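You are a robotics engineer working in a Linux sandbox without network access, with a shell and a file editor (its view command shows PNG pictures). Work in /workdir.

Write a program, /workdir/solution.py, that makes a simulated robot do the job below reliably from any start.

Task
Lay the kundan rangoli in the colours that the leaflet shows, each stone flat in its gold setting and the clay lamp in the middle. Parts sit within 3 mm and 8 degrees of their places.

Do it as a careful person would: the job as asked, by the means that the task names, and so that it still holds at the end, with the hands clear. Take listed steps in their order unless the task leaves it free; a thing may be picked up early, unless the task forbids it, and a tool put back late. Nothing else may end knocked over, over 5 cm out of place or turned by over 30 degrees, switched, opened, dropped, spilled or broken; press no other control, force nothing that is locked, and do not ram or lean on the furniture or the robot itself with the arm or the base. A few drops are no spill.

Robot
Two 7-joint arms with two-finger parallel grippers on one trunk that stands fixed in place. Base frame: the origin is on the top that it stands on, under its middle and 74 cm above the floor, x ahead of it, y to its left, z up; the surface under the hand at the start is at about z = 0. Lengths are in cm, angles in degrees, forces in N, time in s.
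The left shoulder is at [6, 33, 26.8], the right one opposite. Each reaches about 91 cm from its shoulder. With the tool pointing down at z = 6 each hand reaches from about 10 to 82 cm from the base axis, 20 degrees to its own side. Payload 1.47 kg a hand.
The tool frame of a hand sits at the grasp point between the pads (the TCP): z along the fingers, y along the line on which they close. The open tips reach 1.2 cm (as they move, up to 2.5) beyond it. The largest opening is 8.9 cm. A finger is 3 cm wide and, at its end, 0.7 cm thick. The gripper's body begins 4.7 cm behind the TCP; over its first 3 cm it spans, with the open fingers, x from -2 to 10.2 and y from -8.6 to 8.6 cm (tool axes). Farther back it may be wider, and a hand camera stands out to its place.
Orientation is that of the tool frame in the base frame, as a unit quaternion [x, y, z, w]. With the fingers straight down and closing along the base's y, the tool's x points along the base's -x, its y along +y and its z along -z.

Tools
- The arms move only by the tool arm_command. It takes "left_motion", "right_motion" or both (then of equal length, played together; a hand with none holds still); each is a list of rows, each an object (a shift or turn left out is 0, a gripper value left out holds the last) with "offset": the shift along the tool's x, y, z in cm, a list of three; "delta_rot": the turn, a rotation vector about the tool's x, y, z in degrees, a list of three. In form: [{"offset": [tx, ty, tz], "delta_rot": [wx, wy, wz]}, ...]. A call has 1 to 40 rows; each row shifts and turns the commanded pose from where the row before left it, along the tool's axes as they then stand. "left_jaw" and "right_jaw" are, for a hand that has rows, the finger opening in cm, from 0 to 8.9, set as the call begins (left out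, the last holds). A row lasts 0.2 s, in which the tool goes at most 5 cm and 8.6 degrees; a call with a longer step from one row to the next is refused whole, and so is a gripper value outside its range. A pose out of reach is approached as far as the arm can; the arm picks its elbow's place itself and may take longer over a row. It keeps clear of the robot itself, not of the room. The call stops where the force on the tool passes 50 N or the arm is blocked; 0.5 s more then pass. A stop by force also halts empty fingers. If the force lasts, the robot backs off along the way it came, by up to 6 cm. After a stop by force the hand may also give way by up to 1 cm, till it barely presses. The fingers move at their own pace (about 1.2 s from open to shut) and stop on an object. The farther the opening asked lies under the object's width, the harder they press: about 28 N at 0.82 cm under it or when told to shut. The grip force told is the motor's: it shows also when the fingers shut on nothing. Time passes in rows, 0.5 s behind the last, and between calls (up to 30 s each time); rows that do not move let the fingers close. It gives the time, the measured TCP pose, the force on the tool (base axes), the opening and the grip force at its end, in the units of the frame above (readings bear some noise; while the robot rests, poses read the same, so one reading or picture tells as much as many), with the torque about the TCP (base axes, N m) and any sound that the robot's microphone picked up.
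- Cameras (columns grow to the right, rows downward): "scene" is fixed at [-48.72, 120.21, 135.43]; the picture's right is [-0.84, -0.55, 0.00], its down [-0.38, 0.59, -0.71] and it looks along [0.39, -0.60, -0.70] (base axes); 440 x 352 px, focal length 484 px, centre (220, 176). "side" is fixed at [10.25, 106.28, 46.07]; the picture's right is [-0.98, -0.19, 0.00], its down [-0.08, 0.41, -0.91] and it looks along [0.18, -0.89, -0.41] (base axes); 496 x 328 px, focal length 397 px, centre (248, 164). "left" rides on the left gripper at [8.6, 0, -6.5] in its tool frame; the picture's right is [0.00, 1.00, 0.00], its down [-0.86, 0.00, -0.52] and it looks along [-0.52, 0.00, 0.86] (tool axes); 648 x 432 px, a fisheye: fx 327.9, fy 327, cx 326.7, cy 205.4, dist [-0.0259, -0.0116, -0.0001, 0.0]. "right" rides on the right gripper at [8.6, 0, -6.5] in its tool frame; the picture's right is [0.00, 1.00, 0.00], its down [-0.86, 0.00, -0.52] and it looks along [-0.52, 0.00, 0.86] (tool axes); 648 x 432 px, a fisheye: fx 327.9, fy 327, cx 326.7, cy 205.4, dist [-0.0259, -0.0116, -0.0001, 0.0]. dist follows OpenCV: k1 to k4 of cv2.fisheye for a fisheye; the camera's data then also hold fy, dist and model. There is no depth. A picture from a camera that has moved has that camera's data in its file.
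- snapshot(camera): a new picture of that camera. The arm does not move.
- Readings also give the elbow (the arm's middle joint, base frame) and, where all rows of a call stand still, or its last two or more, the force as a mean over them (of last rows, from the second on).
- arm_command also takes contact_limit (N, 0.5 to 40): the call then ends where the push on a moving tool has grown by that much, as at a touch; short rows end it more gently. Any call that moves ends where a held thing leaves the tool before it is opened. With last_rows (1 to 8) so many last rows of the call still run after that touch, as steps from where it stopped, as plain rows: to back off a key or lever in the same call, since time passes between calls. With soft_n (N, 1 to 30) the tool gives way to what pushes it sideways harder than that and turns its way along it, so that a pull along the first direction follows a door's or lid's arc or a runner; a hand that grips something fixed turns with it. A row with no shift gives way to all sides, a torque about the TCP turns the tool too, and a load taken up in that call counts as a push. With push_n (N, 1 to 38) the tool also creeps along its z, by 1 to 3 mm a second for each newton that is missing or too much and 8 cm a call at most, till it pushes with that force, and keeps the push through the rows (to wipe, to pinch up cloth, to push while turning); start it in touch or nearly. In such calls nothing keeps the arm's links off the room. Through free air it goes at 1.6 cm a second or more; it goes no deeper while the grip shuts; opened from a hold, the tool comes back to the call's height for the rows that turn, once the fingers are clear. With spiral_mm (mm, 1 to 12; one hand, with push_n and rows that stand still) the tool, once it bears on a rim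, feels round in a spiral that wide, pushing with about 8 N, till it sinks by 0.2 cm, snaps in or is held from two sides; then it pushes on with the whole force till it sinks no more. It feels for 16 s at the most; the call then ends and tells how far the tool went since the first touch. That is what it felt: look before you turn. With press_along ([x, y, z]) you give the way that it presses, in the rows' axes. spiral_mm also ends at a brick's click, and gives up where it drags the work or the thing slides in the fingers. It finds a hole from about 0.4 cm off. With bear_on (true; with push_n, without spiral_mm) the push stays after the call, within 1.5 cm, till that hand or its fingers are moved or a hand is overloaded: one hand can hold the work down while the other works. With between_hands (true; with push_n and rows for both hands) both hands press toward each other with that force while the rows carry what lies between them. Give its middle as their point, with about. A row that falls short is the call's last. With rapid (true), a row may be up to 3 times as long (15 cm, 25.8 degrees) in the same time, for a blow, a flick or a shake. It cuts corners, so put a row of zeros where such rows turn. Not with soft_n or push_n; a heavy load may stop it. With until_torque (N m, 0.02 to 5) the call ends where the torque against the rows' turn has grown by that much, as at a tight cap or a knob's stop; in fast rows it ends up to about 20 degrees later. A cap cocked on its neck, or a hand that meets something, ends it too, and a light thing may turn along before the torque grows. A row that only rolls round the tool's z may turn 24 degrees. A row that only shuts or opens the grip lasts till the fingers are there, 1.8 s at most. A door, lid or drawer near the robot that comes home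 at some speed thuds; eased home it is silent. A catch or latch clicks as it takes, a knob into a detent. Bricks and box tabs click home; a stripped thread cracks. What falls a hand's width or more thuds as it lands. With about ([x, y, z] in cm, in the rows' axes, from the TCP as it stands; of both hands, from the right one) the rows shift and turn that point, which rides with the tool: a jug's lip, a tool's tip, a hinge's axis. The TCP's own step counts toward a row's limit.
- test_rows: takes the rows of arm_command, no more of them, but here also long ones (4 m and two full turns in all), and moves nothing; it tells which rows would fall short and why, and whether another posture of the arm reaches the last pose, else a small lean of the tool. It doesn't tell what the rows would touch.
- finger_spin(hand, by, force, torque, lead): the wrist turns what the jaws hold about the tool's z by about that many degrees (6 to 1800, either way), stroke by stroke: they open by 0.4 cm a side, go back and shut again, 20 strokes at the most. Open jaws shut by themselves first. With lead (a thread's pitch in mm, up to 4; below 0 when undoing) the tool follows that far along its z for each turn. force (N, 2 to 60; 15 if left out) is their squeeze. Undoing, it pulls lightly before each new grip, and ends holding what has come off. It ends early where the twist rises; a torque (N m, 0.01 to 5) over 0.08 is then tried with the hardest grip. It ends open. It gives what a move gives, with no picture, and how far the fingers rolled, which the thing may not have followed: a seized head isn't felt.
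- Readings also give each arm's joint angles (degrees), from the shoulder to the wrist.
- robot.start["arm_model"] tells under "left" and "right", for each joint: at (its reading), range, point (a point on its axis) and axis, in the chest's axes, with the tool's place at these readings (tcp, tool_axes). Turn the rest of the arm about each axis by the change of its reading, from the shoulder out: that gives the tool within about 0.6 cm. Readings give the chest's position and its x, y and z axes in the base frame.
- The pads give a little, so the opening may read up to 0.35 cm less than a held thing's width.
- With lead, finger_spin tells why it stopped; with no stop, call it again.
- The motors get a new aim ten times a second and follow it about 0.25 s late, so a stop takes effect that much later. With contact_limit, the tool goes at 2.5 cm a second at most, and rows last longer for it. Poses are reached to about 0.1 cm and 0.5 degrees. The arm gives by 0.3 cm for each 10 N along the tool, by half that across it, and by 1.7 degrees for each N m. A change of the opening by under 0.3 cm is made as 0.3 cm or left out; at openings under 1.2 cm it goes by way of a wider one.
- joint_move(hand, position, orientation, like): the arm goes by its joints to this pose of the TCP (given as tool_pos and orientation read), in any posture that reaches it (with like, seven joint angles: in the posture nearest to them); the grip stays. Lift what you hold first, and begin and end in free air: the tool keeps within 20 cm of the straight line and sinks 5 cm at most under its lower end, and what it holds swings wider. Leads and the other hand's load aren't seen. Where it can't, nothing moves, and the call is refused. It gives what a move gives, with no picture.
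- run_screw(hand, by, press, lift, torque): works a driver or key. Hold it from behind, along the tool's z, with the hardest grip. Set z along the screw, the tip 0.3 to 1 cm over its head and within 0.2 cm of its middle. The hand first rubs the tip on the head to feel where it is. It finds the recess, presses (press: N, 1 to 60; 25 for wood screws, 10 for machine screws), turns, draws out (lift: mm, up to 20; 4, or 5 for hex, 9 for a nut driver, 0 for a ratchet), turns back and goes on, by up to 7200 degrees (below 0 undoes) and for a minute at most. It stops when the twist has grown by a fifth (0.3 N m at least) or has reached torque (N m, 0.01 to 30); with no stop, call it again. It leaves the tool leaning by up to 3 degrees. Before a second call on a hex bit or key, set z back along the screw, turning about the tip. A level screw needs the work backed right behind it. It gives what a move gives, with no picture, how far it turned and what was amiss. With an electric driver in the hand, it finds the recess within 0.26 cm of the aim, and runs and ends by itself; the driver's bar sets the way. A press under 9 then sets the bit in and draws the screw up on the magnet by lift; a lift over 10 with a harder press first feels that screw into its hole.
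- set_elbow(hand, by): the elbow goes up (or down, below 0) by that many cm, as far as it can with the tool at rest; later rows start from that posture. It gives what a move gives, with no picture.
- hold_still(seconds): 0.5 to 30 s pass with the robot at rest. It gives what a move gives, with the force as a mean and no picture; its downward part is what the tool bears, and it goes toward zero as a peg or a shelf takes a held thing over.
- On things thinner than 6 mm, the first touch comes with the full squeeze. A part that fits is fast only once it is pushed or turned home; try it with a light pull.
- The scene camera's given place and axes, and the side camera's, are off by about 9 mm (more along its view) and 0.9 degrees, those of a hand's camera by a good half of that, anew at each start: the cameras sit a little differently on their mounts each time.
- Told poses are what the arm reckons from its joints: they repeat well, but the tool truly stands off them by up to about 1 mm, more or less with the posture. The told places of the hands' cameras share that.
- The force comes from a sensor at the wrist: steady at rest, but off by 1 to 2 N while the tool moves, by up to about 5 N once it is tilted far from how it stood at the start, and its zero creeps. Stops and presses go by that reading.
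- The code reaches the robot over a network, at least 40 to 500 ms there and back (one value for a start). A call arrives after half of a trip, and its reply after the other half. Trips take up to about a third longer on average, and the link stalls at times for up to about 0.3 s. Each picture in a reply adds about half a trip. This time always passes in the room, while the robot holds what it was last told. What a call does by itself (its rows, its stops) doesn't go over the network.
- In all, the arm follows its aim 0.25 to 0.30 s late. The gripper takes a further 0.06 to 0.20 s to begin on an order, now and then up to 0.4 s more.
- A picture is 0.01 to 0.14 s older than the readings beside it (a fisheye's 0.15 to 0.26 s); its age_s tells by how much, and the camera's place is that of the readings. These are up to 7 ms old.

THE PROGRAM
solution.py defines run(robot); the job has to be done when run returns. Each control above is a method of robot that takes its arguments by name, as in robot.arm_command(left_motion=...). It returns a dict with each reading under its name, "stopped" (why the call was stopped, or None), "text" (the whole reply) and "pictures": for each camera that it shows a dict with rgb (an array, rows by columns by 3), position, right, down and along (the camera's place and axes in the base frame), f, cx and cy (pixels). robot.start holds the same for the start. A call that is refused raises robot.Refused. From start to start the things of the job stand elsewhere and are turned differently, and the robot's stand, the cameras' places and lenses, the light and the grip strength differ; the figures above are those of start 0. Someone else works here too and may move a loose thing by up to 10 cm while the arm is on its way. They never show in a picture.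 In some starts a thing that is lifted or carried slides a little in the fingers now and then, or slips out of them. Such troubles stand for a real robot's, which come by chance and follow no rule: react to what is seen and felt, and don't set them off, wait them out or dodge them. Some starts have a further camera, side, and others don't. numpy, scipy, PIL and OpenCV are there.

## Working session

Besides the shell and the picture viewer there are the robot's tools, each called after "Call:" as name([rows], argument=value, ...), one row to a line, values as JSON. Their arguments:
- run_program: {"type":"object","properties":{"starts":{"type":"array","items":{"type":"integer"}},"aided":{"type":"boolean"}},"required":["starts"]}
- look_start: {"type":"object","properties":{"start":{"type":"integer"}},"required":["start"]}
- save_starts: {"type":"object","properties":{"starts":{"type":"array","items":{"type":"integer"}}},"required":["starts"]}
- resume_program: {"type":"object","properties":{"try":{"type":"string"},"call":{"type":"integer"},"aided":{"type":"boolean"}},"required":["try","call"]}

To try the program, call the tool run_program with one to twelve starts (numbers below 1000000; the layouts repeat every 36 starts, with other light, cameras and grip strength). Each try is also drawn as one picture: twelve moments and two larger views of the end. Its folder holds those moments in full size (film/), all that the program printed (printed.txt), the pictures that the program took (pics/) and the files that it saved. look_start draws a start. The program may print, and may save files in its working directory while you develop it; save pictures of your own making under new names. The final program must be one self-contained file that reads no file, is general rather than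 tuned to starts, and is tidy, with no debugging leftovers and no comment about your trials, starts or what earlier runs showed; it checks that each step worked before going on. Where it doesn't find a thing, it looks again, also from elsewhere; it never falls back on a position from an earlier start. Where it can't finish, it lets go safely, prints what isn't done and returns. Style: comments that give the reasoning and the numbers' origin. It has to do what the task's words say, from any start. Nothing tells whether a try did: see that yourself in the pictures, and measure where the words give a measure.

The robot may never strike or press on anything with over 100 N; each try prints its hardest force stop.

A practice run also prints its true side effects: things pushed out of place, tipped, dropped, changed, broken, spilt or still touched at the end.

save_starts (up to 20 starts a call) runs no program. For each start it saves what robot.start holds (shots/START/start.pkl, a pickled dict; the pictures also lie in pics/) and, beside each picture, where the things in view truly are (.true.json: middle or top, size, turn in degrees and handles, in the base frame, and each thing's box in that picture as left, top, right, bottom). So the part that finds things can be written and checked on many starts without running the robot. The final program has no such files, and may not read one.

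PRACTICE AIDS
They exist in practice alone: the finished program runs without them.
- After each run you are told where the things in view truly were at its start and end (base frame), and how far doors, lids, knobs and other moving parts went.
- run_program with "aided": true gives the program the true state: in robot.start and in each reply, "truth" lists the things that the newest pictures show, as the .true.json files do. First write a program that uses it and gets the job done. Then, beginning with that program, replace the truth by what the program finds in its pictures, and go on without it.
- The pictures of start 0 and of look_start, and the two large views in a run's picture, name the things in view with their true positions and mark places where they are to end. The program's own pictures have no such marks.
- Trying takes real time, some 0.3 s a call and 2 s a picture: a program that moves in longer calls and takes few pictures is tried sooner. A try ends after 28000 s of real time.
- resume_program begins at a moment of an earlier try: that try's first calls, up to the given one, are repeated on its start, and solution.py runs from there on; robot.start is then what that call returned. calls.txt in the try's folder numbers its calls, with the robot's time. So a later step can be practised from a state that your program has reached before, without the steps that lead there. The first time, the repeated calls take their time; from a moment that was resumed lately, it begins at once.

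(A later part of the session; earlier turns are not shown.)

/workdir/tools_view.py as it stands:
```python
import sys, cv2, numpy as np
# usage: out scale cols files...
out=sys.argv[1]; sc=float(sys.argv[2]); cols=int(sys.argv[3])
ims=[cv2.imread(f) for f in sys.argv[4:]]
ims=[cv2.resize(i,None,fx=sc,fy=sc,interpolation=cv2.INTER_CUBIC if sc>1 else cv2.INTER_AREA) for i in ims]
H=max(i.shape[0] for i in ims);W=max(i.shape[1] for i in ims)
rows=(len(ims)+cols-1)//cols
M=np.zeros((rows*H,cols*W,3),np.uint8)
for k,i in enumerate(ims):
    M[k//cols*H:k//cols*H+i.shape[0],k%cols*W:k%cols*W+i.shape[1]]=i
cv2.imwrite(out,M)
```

View /workdir/tmp/a.png

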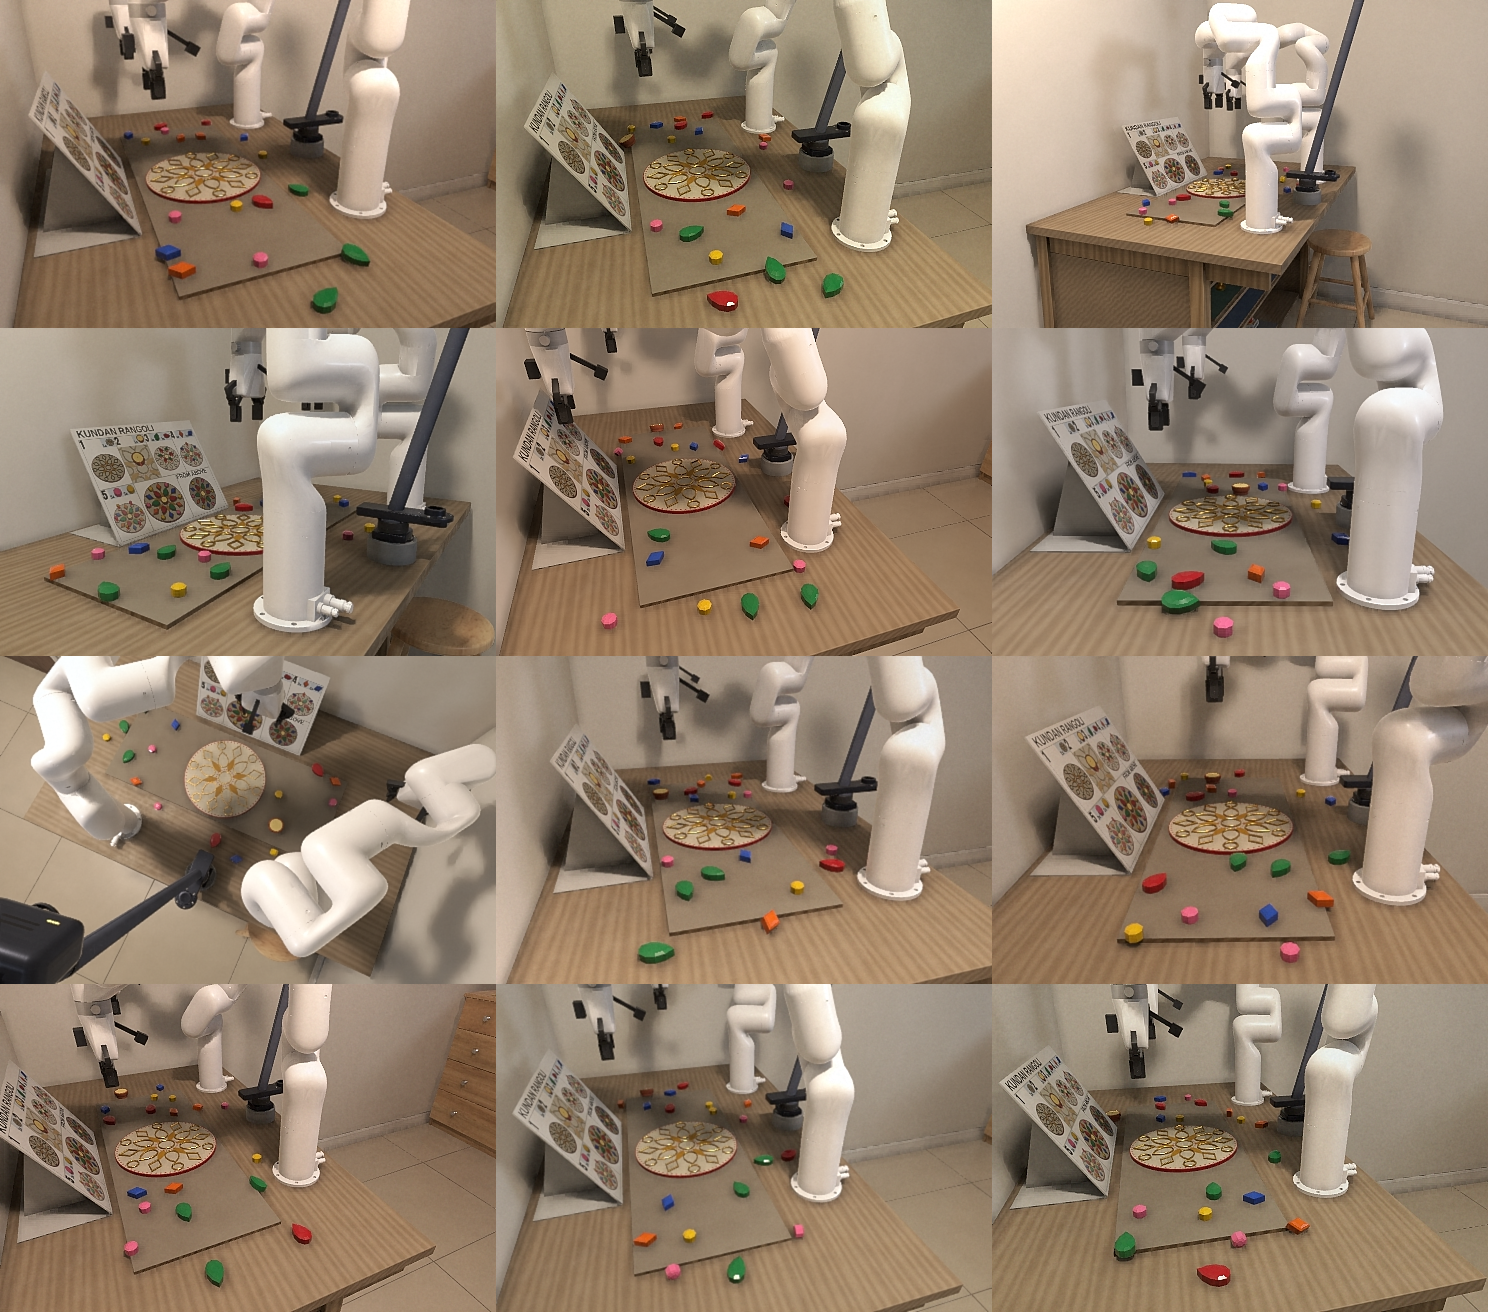

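View /workdir/tmp/b.png

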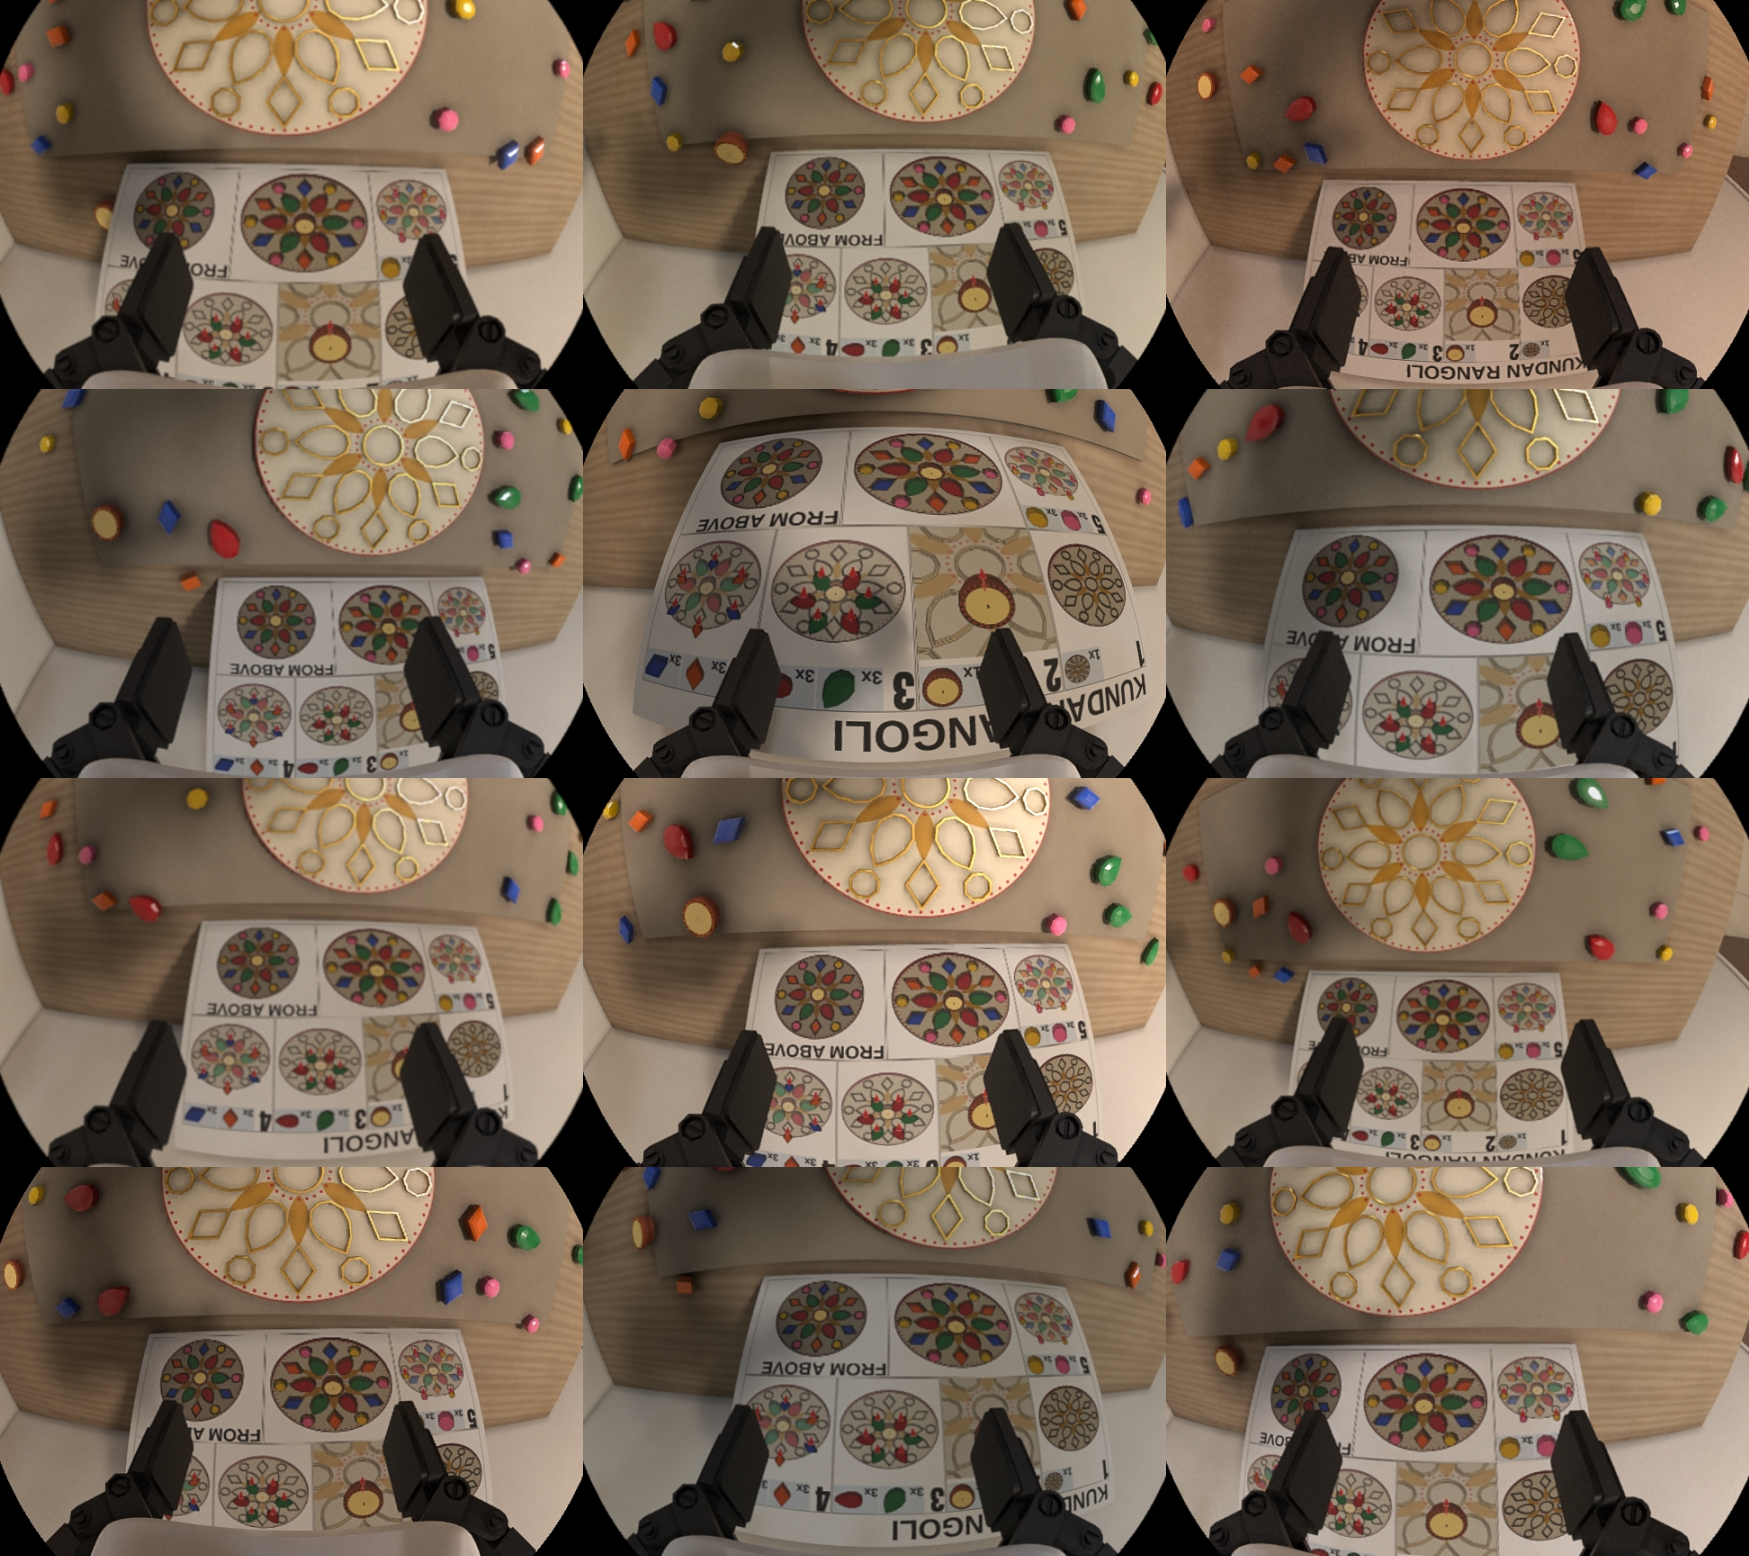

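```bash
cd /workdir; python3 tools_view.py tmp/a.png 0.7 4 $(for i in $(seq 13 35); do echo shots/$i/pics/000_left.png; done); python3 - <<'E'
import json,glob,collections,pickle
import numpy as np
P=[]
for s in range(36):
    T={}
    for f in glob.glob(f'shots/{s}/pics/*.true.json'):
        for t in json.load(open(f))['things']:
            T[(t['name'],tuple(t['centre']))]=t
    st=pickle.load(open(f'shots/{s}/start.pkl','rb'))
    print(s,st['left_tool_pos'],st['right_tool_pos'],st['chest position'],st['chest axes'][0],list(st['pictures']), st['pictures']['left']['f'],st['pictures']['left']['rgb'].shape)
    for t in T.values():
        P.append(t['centre']+[s])
        if t['tilt']>45: print('    ',t['name'],t['centre'],t['yaw'],t['tilt'],t['foot_top_z'])
P=np.array(P); print(P.min(0),P.max(0))
import matplotlib
E
```

```text
0 [39.21, 24.6, 29.58] [38.4, -7.66, 34.37] [0.0, 0.01, 26.8] [1.0, 0.0004, 0.0] ['scene', 'right', 'left', 'side'] 327.9 (432, 648, 3)
1 [45.54, 8.32, 24.85] [44.9, -42.72, 25.78] [-0.01, 0.03, 26.81] [1.0, 0.0, 0.0] ['scene', 'right', 'left', 'side'] 327.9 (432, 648, 3)
2 [45.49, -8.33, 29.79] [42.12, -43.77, 28.33] [0.01, 0.0, 26.8] [1.0, 0.0, 0.0] ['scene', 'right', 'left', 'side'] 327.9 (432, 648, 3)
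3 [38.87, -4.61, 33.67] [47.06, -44.49, 30.31] [-0.0, -0.01, 26.78] [1.0, 0.0004, 0.0] ['scene', 'right', 'left', 'side'] 327.9 (432, 648, 3)
     octagon stone [16.8, -26.1, 1.3] 80.0 90 [-0.5, 3.0]
4 [39.06, -3.04, 28.8] [42.74, -48.74, 30.08] [-0.0, -0.02, 26.8] [1.0, 0.0004, 0.0] ['scene', 'right', 'left', 'side'] 327.9 (432, 648, 3)
     diamond stone [53.4, -18.1, 1.3] -69.0 90 [-1.3, 3.8]
5 [55.53, 2.33, 25.93] [43.19, -47.07, 30.46] [-0.0, -0.01, 26.77] [1.0, 0.0004, 0.0] ['scene', 'right', 'left', 'side'] 327.9 (432, 648, 3)
6 [45.99, -5.14, 22.53] [41.57, -48.75, 27.14] [0.0, -0.01, 26.81] [1.0, 0.0, 0.0] ['scene', 'right', 'left', 'side'] 327.9 (432, 648, 3)
7 [46.26, -1.29, 31.61] [38.85, -46.05, 30.75] [-0.02, 0.02, 26.8] [1.0, 0.0, 0.0] ['scene', 'right', 'left', 'side'] 327.9 (432, 648, 3)
8 [45.61, -7.64, 25.85] [41.33, -48.89, 27.8] [-0.01, 0.0, 26.79] [1.0, 0.0, 0.0] ['scene', 'right', 'left', 'side'] 327.9 (432, 648, 3)
     octagon stone [29.2, -46.5, 1.3] -11.0 90 [-0.5, 3.0]
9 [37.18, 12.24, 31.98] [38.6, -25.58, 34.41] [0.0, -0.01, 26.8] [1.0, 0.0004, 0.0] ['scene', 'right', 'left', 'side'] 327.9 (432, 648, 3)
     diamond stone [53.1, -26.3, 1.3] 113.0 90 [-1.3, 3.8]
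10 [45.87, 6.18, 24.77] [38.35, -34.09, 33.35] [-0.02, -0.02, 26.79] [1.0, 0.0, 0.0] ['scene', 'right', 'left', 'side'] 327.9 (432, 648, 3)
11 [51.25, -1.12, 28.99] [34.49, -30.93, 34.23] [-0.02, 0.01, 26.79] [1.0, 0.0004, 0.0] ['scene', 'right', 'left', 'side'] 327.9 (432, 648, 3)
     diamond stone [52.8, -28.3, 1.3] 81.0 90 [-1.3, 3.8]
     octagon stone [43.9, 50.1, 1.3] 6.0 90 [-0.5, 3.0]
12 [44.47, 12.78, 24.61] [40.62, -22.12, 27.81] [-0.0, 0.0, 26.82] [1.0, 0.0004, 0.0] ['scene', 'right', 'left', 'side'] 327.9 (432, 648, 3)
     diamond stone [16.4, -17.8, 1.3] -106.0 90 [-1.3, 3.8]
     octagon stone [29.4, 50.1, 1.3] -179.0 90 [-0.5, 3.0]
13 [43.27, 16.55, 25.43] [42.53, -18.27, 30.33] [-0.0, 0.01, 26.81] [1.0, 0.0004, 0.0] ['scene', 'right', 'left', 'side'] 327.9 (432, 648, 3)
     diamond stone [43.4, -31.8, 1.3] -159.0 90 [-1.3, 3.8]
14 [38.48, 7.35, 32.91] [39.43, -24.19, 30.89] [0.01, -0.01, 26.78] [1.0, 0.0004, 0.0] ['scene', 'right', 'left', 'side'] 327.9 (432, 648, 3)
15 [39.01, 3.63, 31.75] [38.28, -26.0, 33.93] [0.01, 0.01, 26.79] [1.0, 0.0004, 0.0] ['scene', 'right', 'left', 'side'] 327.9 (432, 648, 3)
16 [46.03, -4.55, 24.92] [43.45, -47.12, 28.57] [0.0, 0.01, 26.79] [1.0, 0.0, 0.0] ['scene', 'right', 'left', 'side'] 327.9 (432, 648, 3)
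     diamond stone [16.9, -29.9, 1.3] 87.0 90 [-1.3, 3.8]
17 [49.04, -2.91, 30.11] [44.22, -48.02, 29.28] [0.0, 0.0, 26.81] [1.0, 0.0004, 0.0] ['scene', 'right', 'left', 'side'] 327.9 (432, 648, 3)
18 [38.16, 8.84, 32.64] [38.76, -25.23, 32.58] [0.01, 0.0, 26.78] [1.0, 0.0004, 0.0] ['scene', 'right', 'left', 'side'] 327.9 (432, 648, 3)
19 [46.05, -4.38, 22.49] [41.78, -47.84, 29.01] [-0.0, -0.01, 26.81] [1.0, 0.0, 0.0] ['scene', 'right', 'left', 'side'] 327.9 (432, 648, 3)
20 [46.22, -1.72, 30.99] [31.05, -47.15, 28.8] [-0.01, -0.0, 26.82] [1.0, 0.0004, 0.0] ['scene', 'right', 'left', 'side'] 327.9 (432, 648, 3)
21 [36.71, 13.61, 34.12] [41.68, -20.31, 26.94] [-0.0, 0.01, 26.79] [1.0, 0.0004, 0.0] ['scene', 'right', 'left', 'side'] 327.9 (432, 648, 3)
     octagon stone [16.8, 51.4, 1.3] 89.0 90 [-0.5, 3.0]
22 [46.31, -0.28, 25.27] [40.38, -53.12, 27.78] [-0.01, -0.01, 26.8] [1.0, 0.0, 0.0] ['scene', 'right', 'left', 'side'] 327.9 (432, 648, 3)
23 [46.1, -2.96, 25.41] [38.21, -51.67, 35.47] [-0.01, 0.02, 26.81] [1.0, 0.0004, 0.0] ['scene', 'right', 'left', 'side'] 327.9 (432, 648, 3)
     diamond stone [16.8, -31.1, 1.3] 110.0 90 [-1.3, 3.8]
24 [39.02, -3.38, 28.06] [6.85, -73.04, 25.56] [-0.0, -0.02, 26.79] [1.0, 0.0004, 0.0] ['scene', 'right', 'left', 'side'] 327.9 (432, 648, 3)
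25 [36.95, 13.0, 31.15] [41.24, -20.98, 30.58] [-0.0, -0.0, 26.8] [1.0, 0.0, 0.0] ['scene', 'right', 'left', 'side'] 327.9 (432, 648, 3)
26 [46.05, -4.92, 22.49] [33.77, -52.19, 35.51] [-0.01, 0.02, 26.79] [1.0, 0.0, 0.0] ['scene', 'right', 'left', 'side'] 327.9 (432, 648, 3)
27 [46.14, -4.05, 22.51] [42.03, -44.74, 24.93] [0.0, -0.01, 26.8] [1.0, 0.0, 0.0] ['scene', 'right', 'left', 'side'] 327.9 (432, 648, 3)
28 [38.99, -3.85, 29.48] [44.67, -45.9, 29.08] [-0.01, -0.01, 26.82] [1.0, 0.0, 0.0] ['scene', 'right', 'left', 'side'] 327.9 (432, 648, 3)
29 [45.72, -7.28, 25.08] [42.44, -48.0, 28.97] [-0.01, 0.01, 26.78] [1.0, 0.0, 0.0] ['scene', 'right', 'left', 'side'] 327.9 (432, 648, 3)
     octagon stone [15.2, -44.3, 1.0] -148.0 180 [0.0, 2.0]
30 [46.18, -3.25, 27.99] [47.0, -43.49, 25.35] [0.01, 0.0, 26.8] [1.0, 0.0004, 0.0] ['scene', 'right', 'left', 'side'] 327.9 (432, 648, 3)
31 [38.68, -6.11, 27.99] [32.92, -43.78, 35.52] [-0.01, 0.01, 26.78] [1.0, 0.0, 0.0] ['scene', 'right', 'left', 'side'] 327.9 (432, 648, 3)
32 [35.06, 17.45, 33.82] [42.32, -18.7, 29.29] [-0.01, 0.01, 26.8] [1.0, 0.0004, 0.0] ['scene', 'right', 'left', 'side'] 327.9 (432, 648, 3)
33 [42.17, 19.05, 26.03] [41.81, -19.88, 27.55] [0.0, 0.02, 26.81] [1.0, 0.0, 0.0] ['scene', 'right', 'left', 'side'] 327.9 (432, 648, 3)
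34 [36.35, 14.54, 34.29] [35.47, -16.6, 35.41] [0.0, -0.02, 26.8] [1.0, 0.0, 0.0] ['scene', 'right', 'left', 'side'] 327.9 (432, 648, 3)
     octagon stone [29.6, 60.1, 1.3] -9.0 90 [-0.5, 3.0]
35 [38.02, 9.24, 32.48] [39.26, -24.53, 27.37] [-0.01, 0.0, 26.79] [1.0, 0.0004, 0.0] ['scene', 'right', 'left', 'side'] 327.9 (432, 648, 3)
[ -1.3 -61.2   1.    0. ] [58.9 65.5  1.9 35. ]Traceback (most recent call last):
  File "<stdin>", line 15, in <module>
ModuleNotFoundError: No module named 'matplotlib'
```

View /workdir/tmp/a.png

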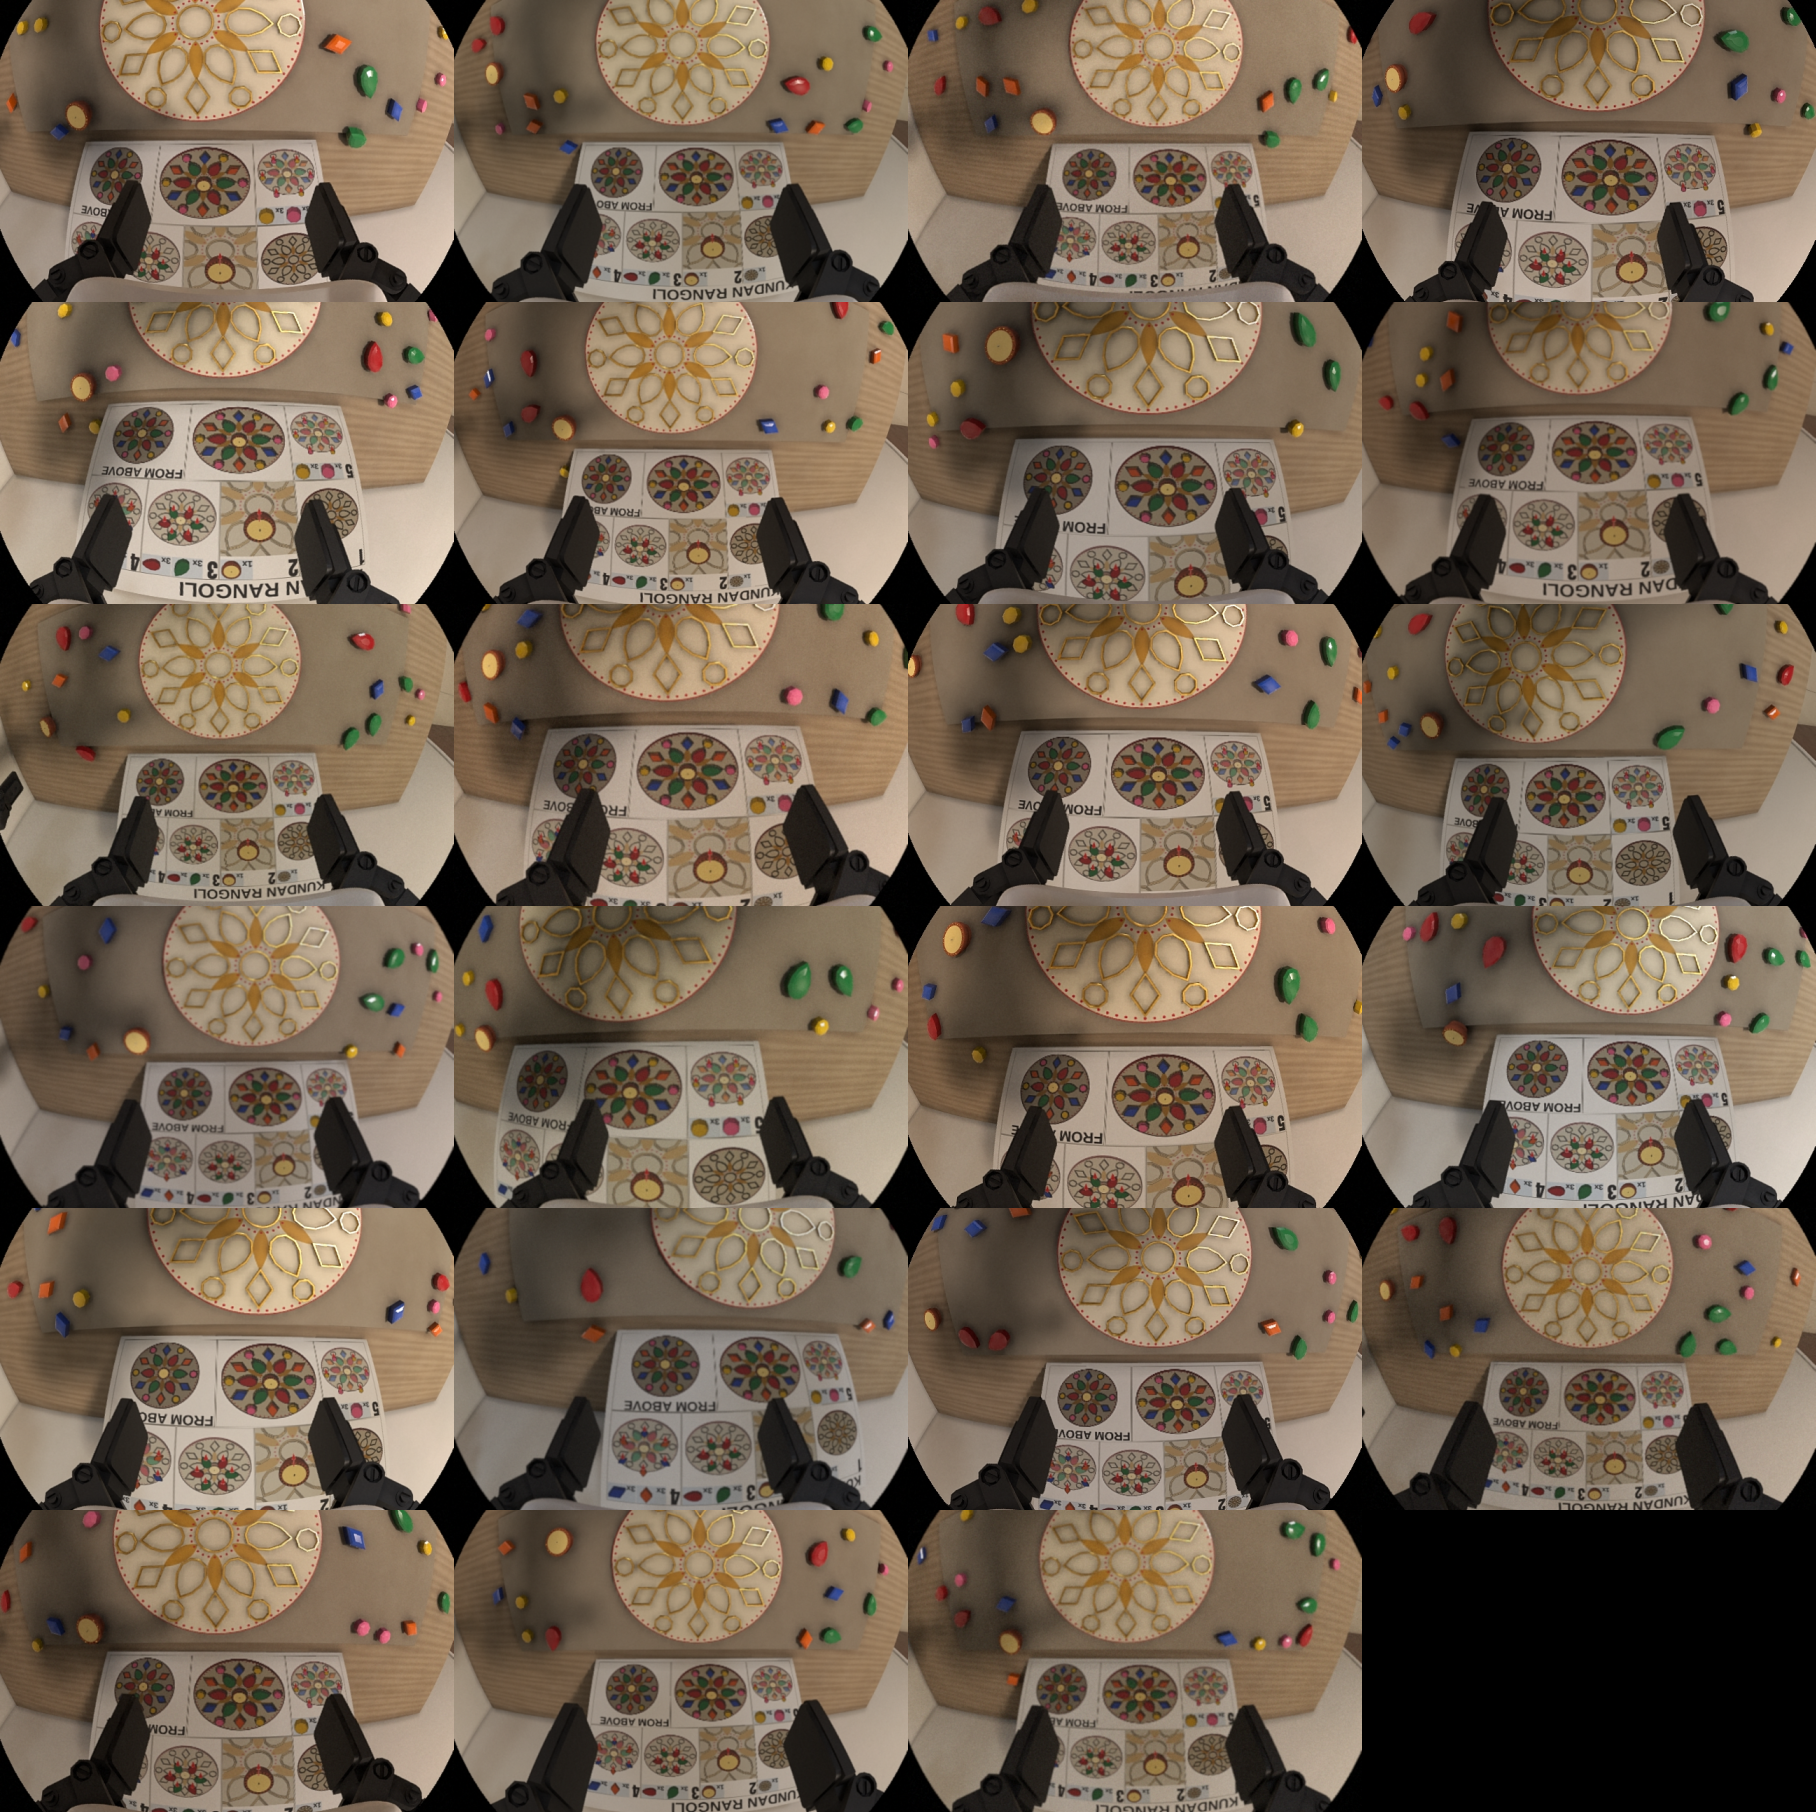

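```bash
cd /workdir; python3 - <<'E'
import json,glob,collections,pickle,cv2
import numpy as np
S=9
im=np.full((int(85*S),int(150*S),3),255,np.uint8)
def px(x,y): return (int((75-y)*S),int((72-x)*S))
for g in range(-70,80,10):
    cv2.line(im,px(-13,g),px(72,g),(220,220,220)); cv2.putText(im,str(g),px(-12,g),0,0.4,(0,0,0))
for g in range(-10,80,10):
    cv2.line(im,px(g,-75),px(g,75),(220,220,220)); cv2.putText(im,str(g),px(g,75),0,0.4,(0,0,0))
for y in (33,-33): cv2.circle(im,px(6,y),int(6.5*S),(0,0,0))
cv2.circle(im,px(0,0),int(4*S),(0,0,0))
for s in range(36):
    T={}
    for f in glob.glob(f'shots/{s}/pics/*.true.json'):
        for t in json.load(open(f))['things']:
            T[(t['name'],tuple(t['centre']))]=t
    for t in T.values():
        c={'dro':(0,160,0),'dia':(255,0,0),'oct':(200,0,200)}[t['name'][:3]]
        cv2.circle(im,px(*t['centre'][:2]),3,c,-1)
        if t['centre'][0]<14 or t['centre'][0]>54 : cv2.putText(im,str(s),px(*t['centre'][:2]),0,0.4,(0,0,0))
cv2.imwrite('tmp/a.png',im)
E
```

```text
(no output)
```

View /workdir/tmp/a.png

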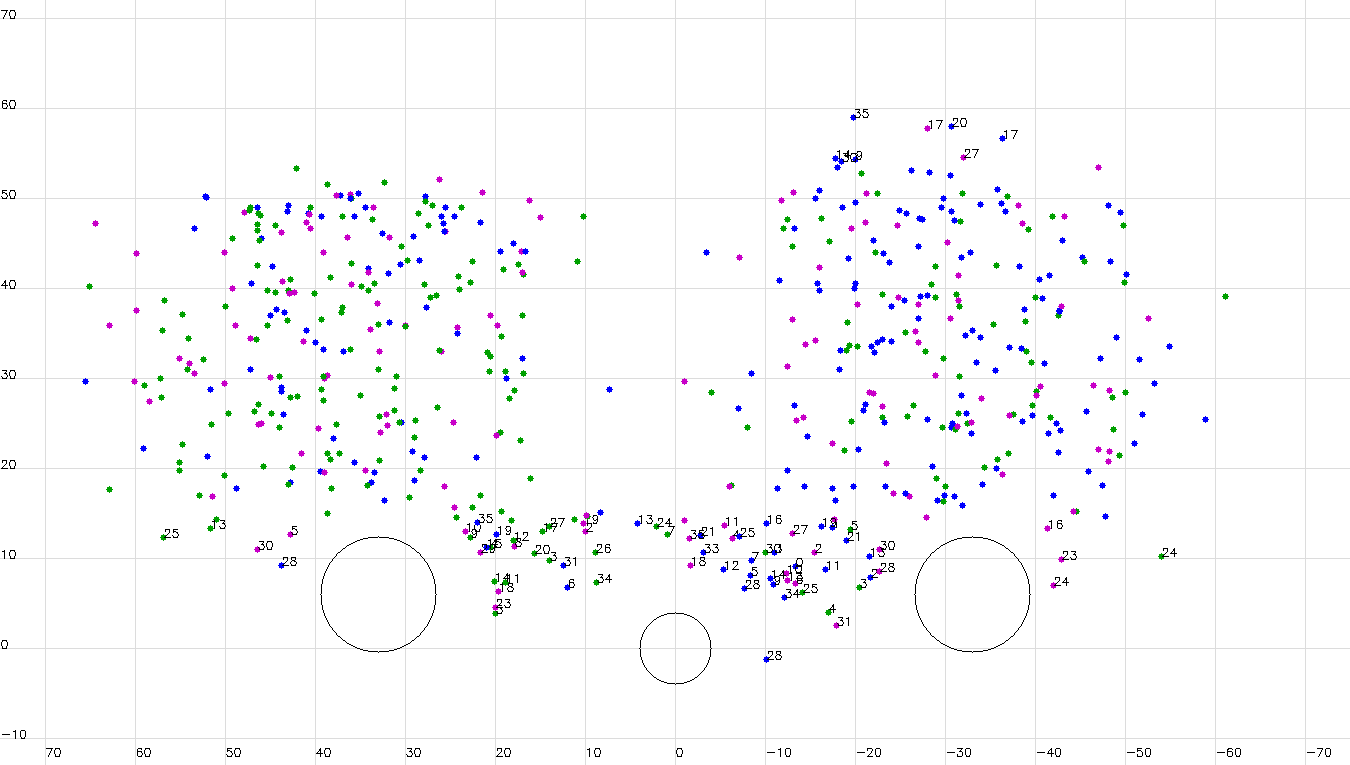

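Call:
look_start(start=7)

```text
clock: 0.0
left_tool_pos: [46.26, -1.29, 31.61]
left_orientation: [0.0, 1.0, 0.0, 0.0]
left_wrist_force: [0.0, 0.0, 0.0]
left_torque: [0.0, 0.0, 0.0]
left_grip_width: 8.88
left_grasp_force: 0.0
left_joint angles: [25.3, 10.3, 16.9, 90.4, -3.0, 79.8, -137.5]
left_elbow: [14.51, 27.31, 54.7]
right_tool_pos: [38.85, -46.05, 30.75]
right_orientation: [0.002, 1.0, 0.001, 0.002]
right_wrist_force: [0.0, 0.0, 0.0]
right_torque: [0.0, 0.0, 0.0]
right_grip_width: 8.88
right_grasp_force: 0.0
right_joint angles: [-60.2, -29.4, 30.4, 127.2, 14.8, 79.0, 144.2]
right_elbow: [3.11, -22.6, 54.48]
chest position: [-0.02, 0.02, 26.8]
chest axes: [[1.0, 0.0, 0.0], [0.0, 1.0, 0.0], [0.0, 0.0, 1.0]]
pictures: runs/003_start7/pics/000_scene.png, runs/003_start7/pics/000_right.png, runs/003_start7/pics/000_left.png, runs/003_start7/pics/000_side.png
```

```bash
cd /workdir; ls runs runs/*; python3 tools_view.py tmp/a.png 1.8 2 runs/003_start7/pics/000_scene.png runs/003_start7/pics/000_side.png shots/7/pics/000_scene.png shots/7/pics/000_side.png
```

```text
runs:
003_start7

runs/003_start7:
pics
```

View /workdir/tmp/a.png

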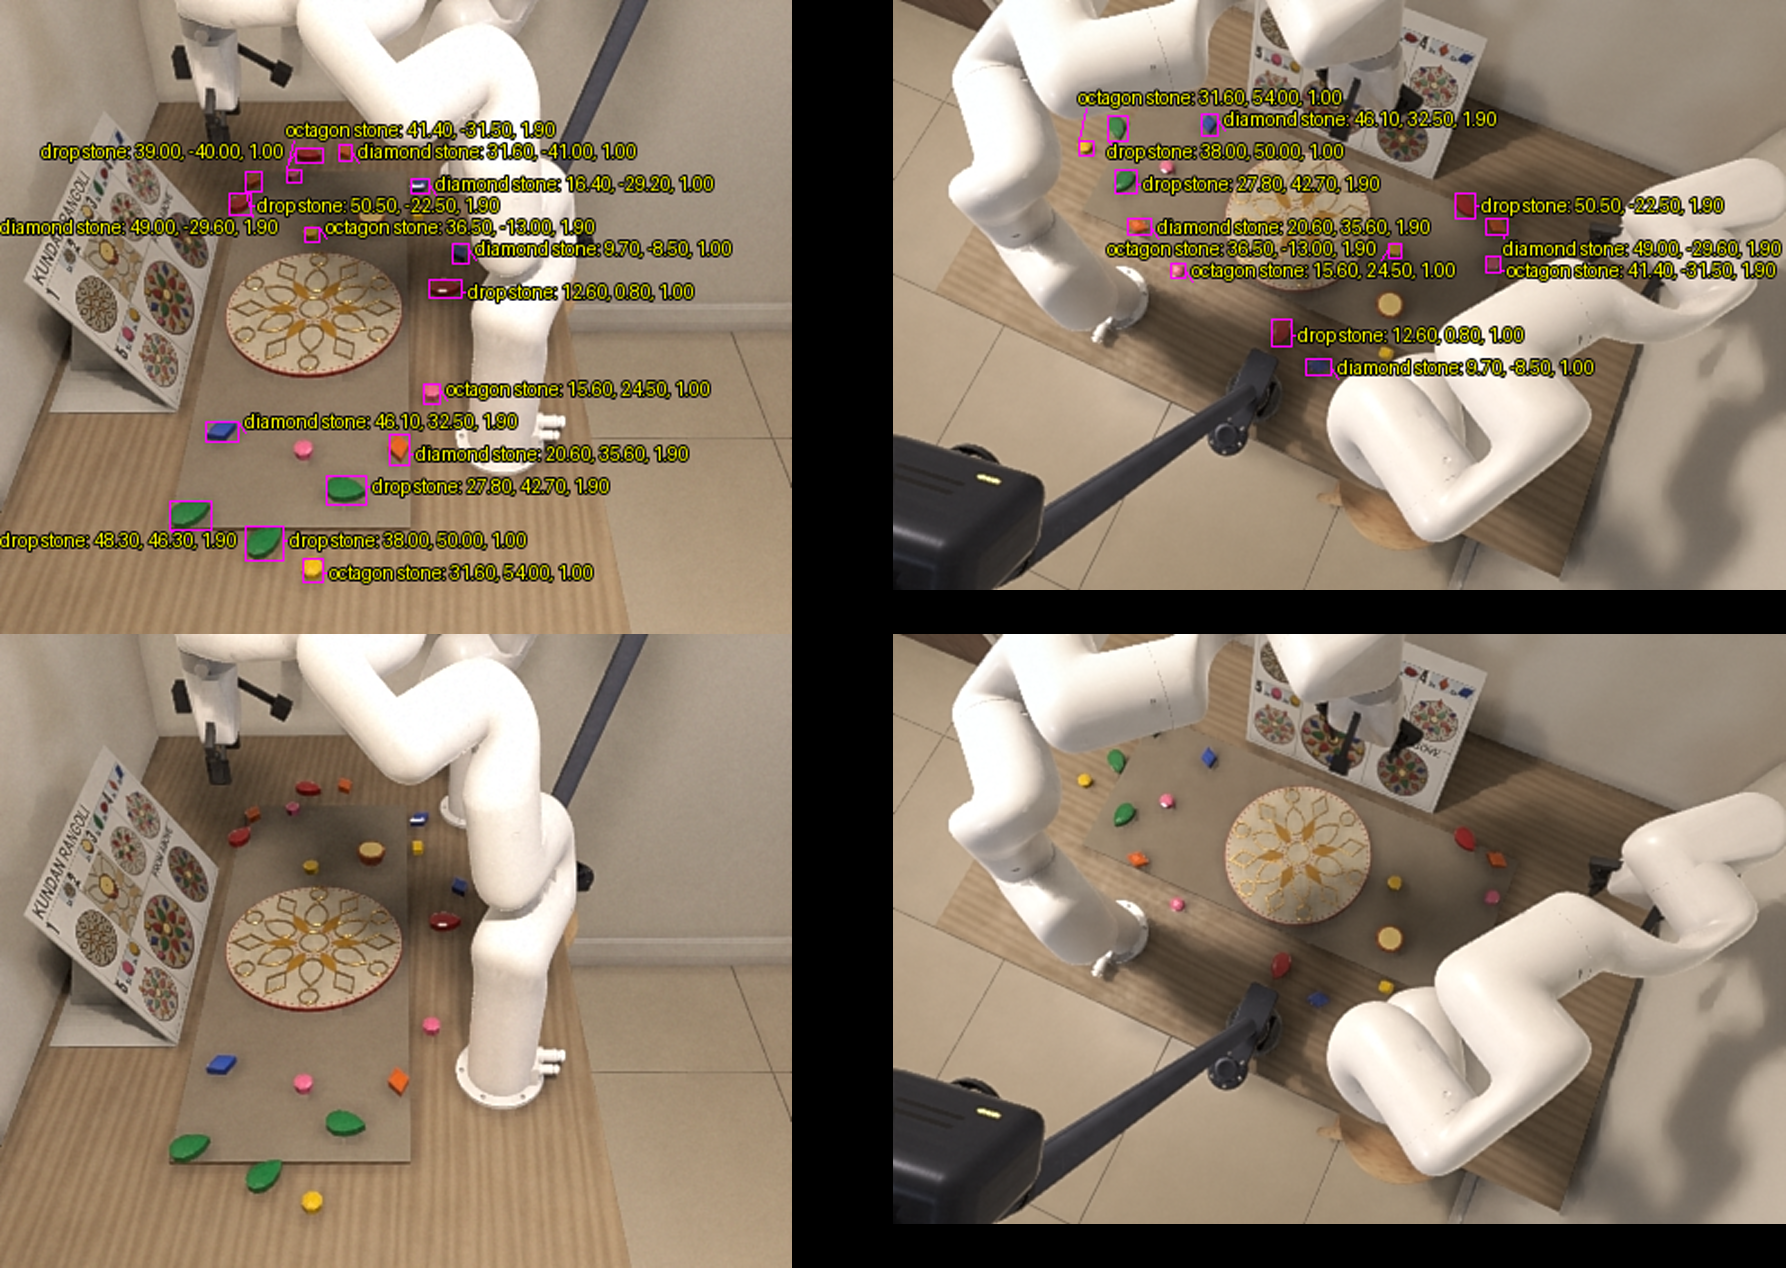

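```bash
cd /workdir; mkdir -p dev; cat > dev/probe_common.py <<'E'
import numpy as np, time, pickle
from scipy.spatial.transform import Rotation as Rot
def down(yaw, pitch=0.0, roll=0.0):
    R0=np.diag([-1.,1.,-1.])
    return Rot.from_euler('z',yaw,degrees=True).as_matrix()@R0@Rot.from_euler('yx',[pitch,roll],degrees=True).as_matrix()
class Bot:
    def __init__(s,robot):
        s.r=robot; s.last=robot.start; s.log=[]
    def pose(s,h):
        return np.array(s.last[h+'_tool_pos'],float), Rot.from_quat(s.last[h+'_orientation']).as_matrix()
    def rows(s,p0,R0,p1,R1,step=4.0,ang=8.0):
        rv=Rot.from_matrix(R0.T@R1).as_rotvec(degrees=True)
        n=int(max(1,np.ceil(np.linalg.norm(p1-p0)/step),np.ceil(np.linalg.norm(rv)/ang)))
        out=[];R=R0
        for i in range(n):
            out.append({'offset':(R.T@(p1-p0)/n).tolist(),'delta_rot':(rv/n).tolist()})
            R=R@Rot.from_rotvec(rv/n,degrees=True).as_matrix()
        return out
    def go(s,h,p,R,**kw):
        p0,R0=s.pose(h)
        t=time.time()
        rep=s.r.arm_command(**{h+'_motion':s.rows(p0,R0,np.array(p,float),R)},**kw)
        s.last=rep
        p1,R1=s.pose(h)
        print('go',h,np.round(p,1),'err',np.round(p1-p,2),round(np.degrees(Rot.from_matrix(R.T@R1).magnitude()),2),'stop',rep['stopped'],'clock',rep['clock'],'real',round(time.time()-t,2),'q',rep[h+'_joint angles'],'pics',list(rep.get('pictures',{})))
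        return rep
    def snap(s,c):
        t=time.time()
        rep=s.r.snapshot(camera=c)
        s.log.append({'cam':c,'rep':{k:v for k,v in rep.items()},'last':{k:v for k,v in s.last.items() if k!='pictures'}})
        return rep
    def save(s):
        pickle.dump({'start':s.r.start,'log':s.log},open('data.pkl','wb'))
E
cat dev/probe_common.py > solution.py; cat >> solution.py <<'E'
def run(robot):
    b=Bot(robot)
    print([k for k in dir(robot) if not k.startswith('_')])
    rep=b.go('right',[30,-45,30],down(0)); print(rep['text']); print(list(rep))
    rep=b.go('left',[35,15,20],down(0))
    t=time.time(); rep=b.snap('left'); print(rep['text'],list(rep),time.time()-t)
    r=robot.test_rows(left_motion=[{'offset':[20,23,18],'delta_rot':[0,0,0]}]); print(r)
    r=robot.test_rows(left_motion=[{'offset':[-60,23,18],'delta_rot':[0,0,0]}]); print(r)
    for p,y,pi in [([35,15,20],0,-25),([35,15,12],0,0),([35,15,20],60,0),([35,15,20],120,0),([35,15,20],60,-20),([35,15,20],0,0),([35,15,20],-60,0),([35,15,20],-120,0),([35,15,20],-180,0),([35,15,8],-180,0),([30,15,6],-90,0),([28,15,6],0,0)]:
        b.go('left',p,down(y,pi)); b.snap('left')
    b.go('left',[35,37,12],down(0)); b.snap('left')
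    b.go('left',[37.3,37.1,6],down(0)); b.snap('left')
    b.go('left',[30.3,38.6,6],down(0)); b.snap('left')
    b.go('left',[40,45,15],down(0))
    b.go('left',[50.1,52.1,6],down(0)); b.snap('left')
    rep=robot.joint_move(hand='left',position=[35,45,25],orientation=[0,1,0,0]); print(rep['text']); b.last=rep
    b.go('right',[30,-25,20],down(0)); b.snap('right')
    b.go('right',[29,-18,8],down(0)); b.snap('right')
    b.go('right',[29,-18,8],down(60)); b.snap('right')
    b.snap('side'); b.snap('scene')
    b.save()
E
```

```text
(no output)
```

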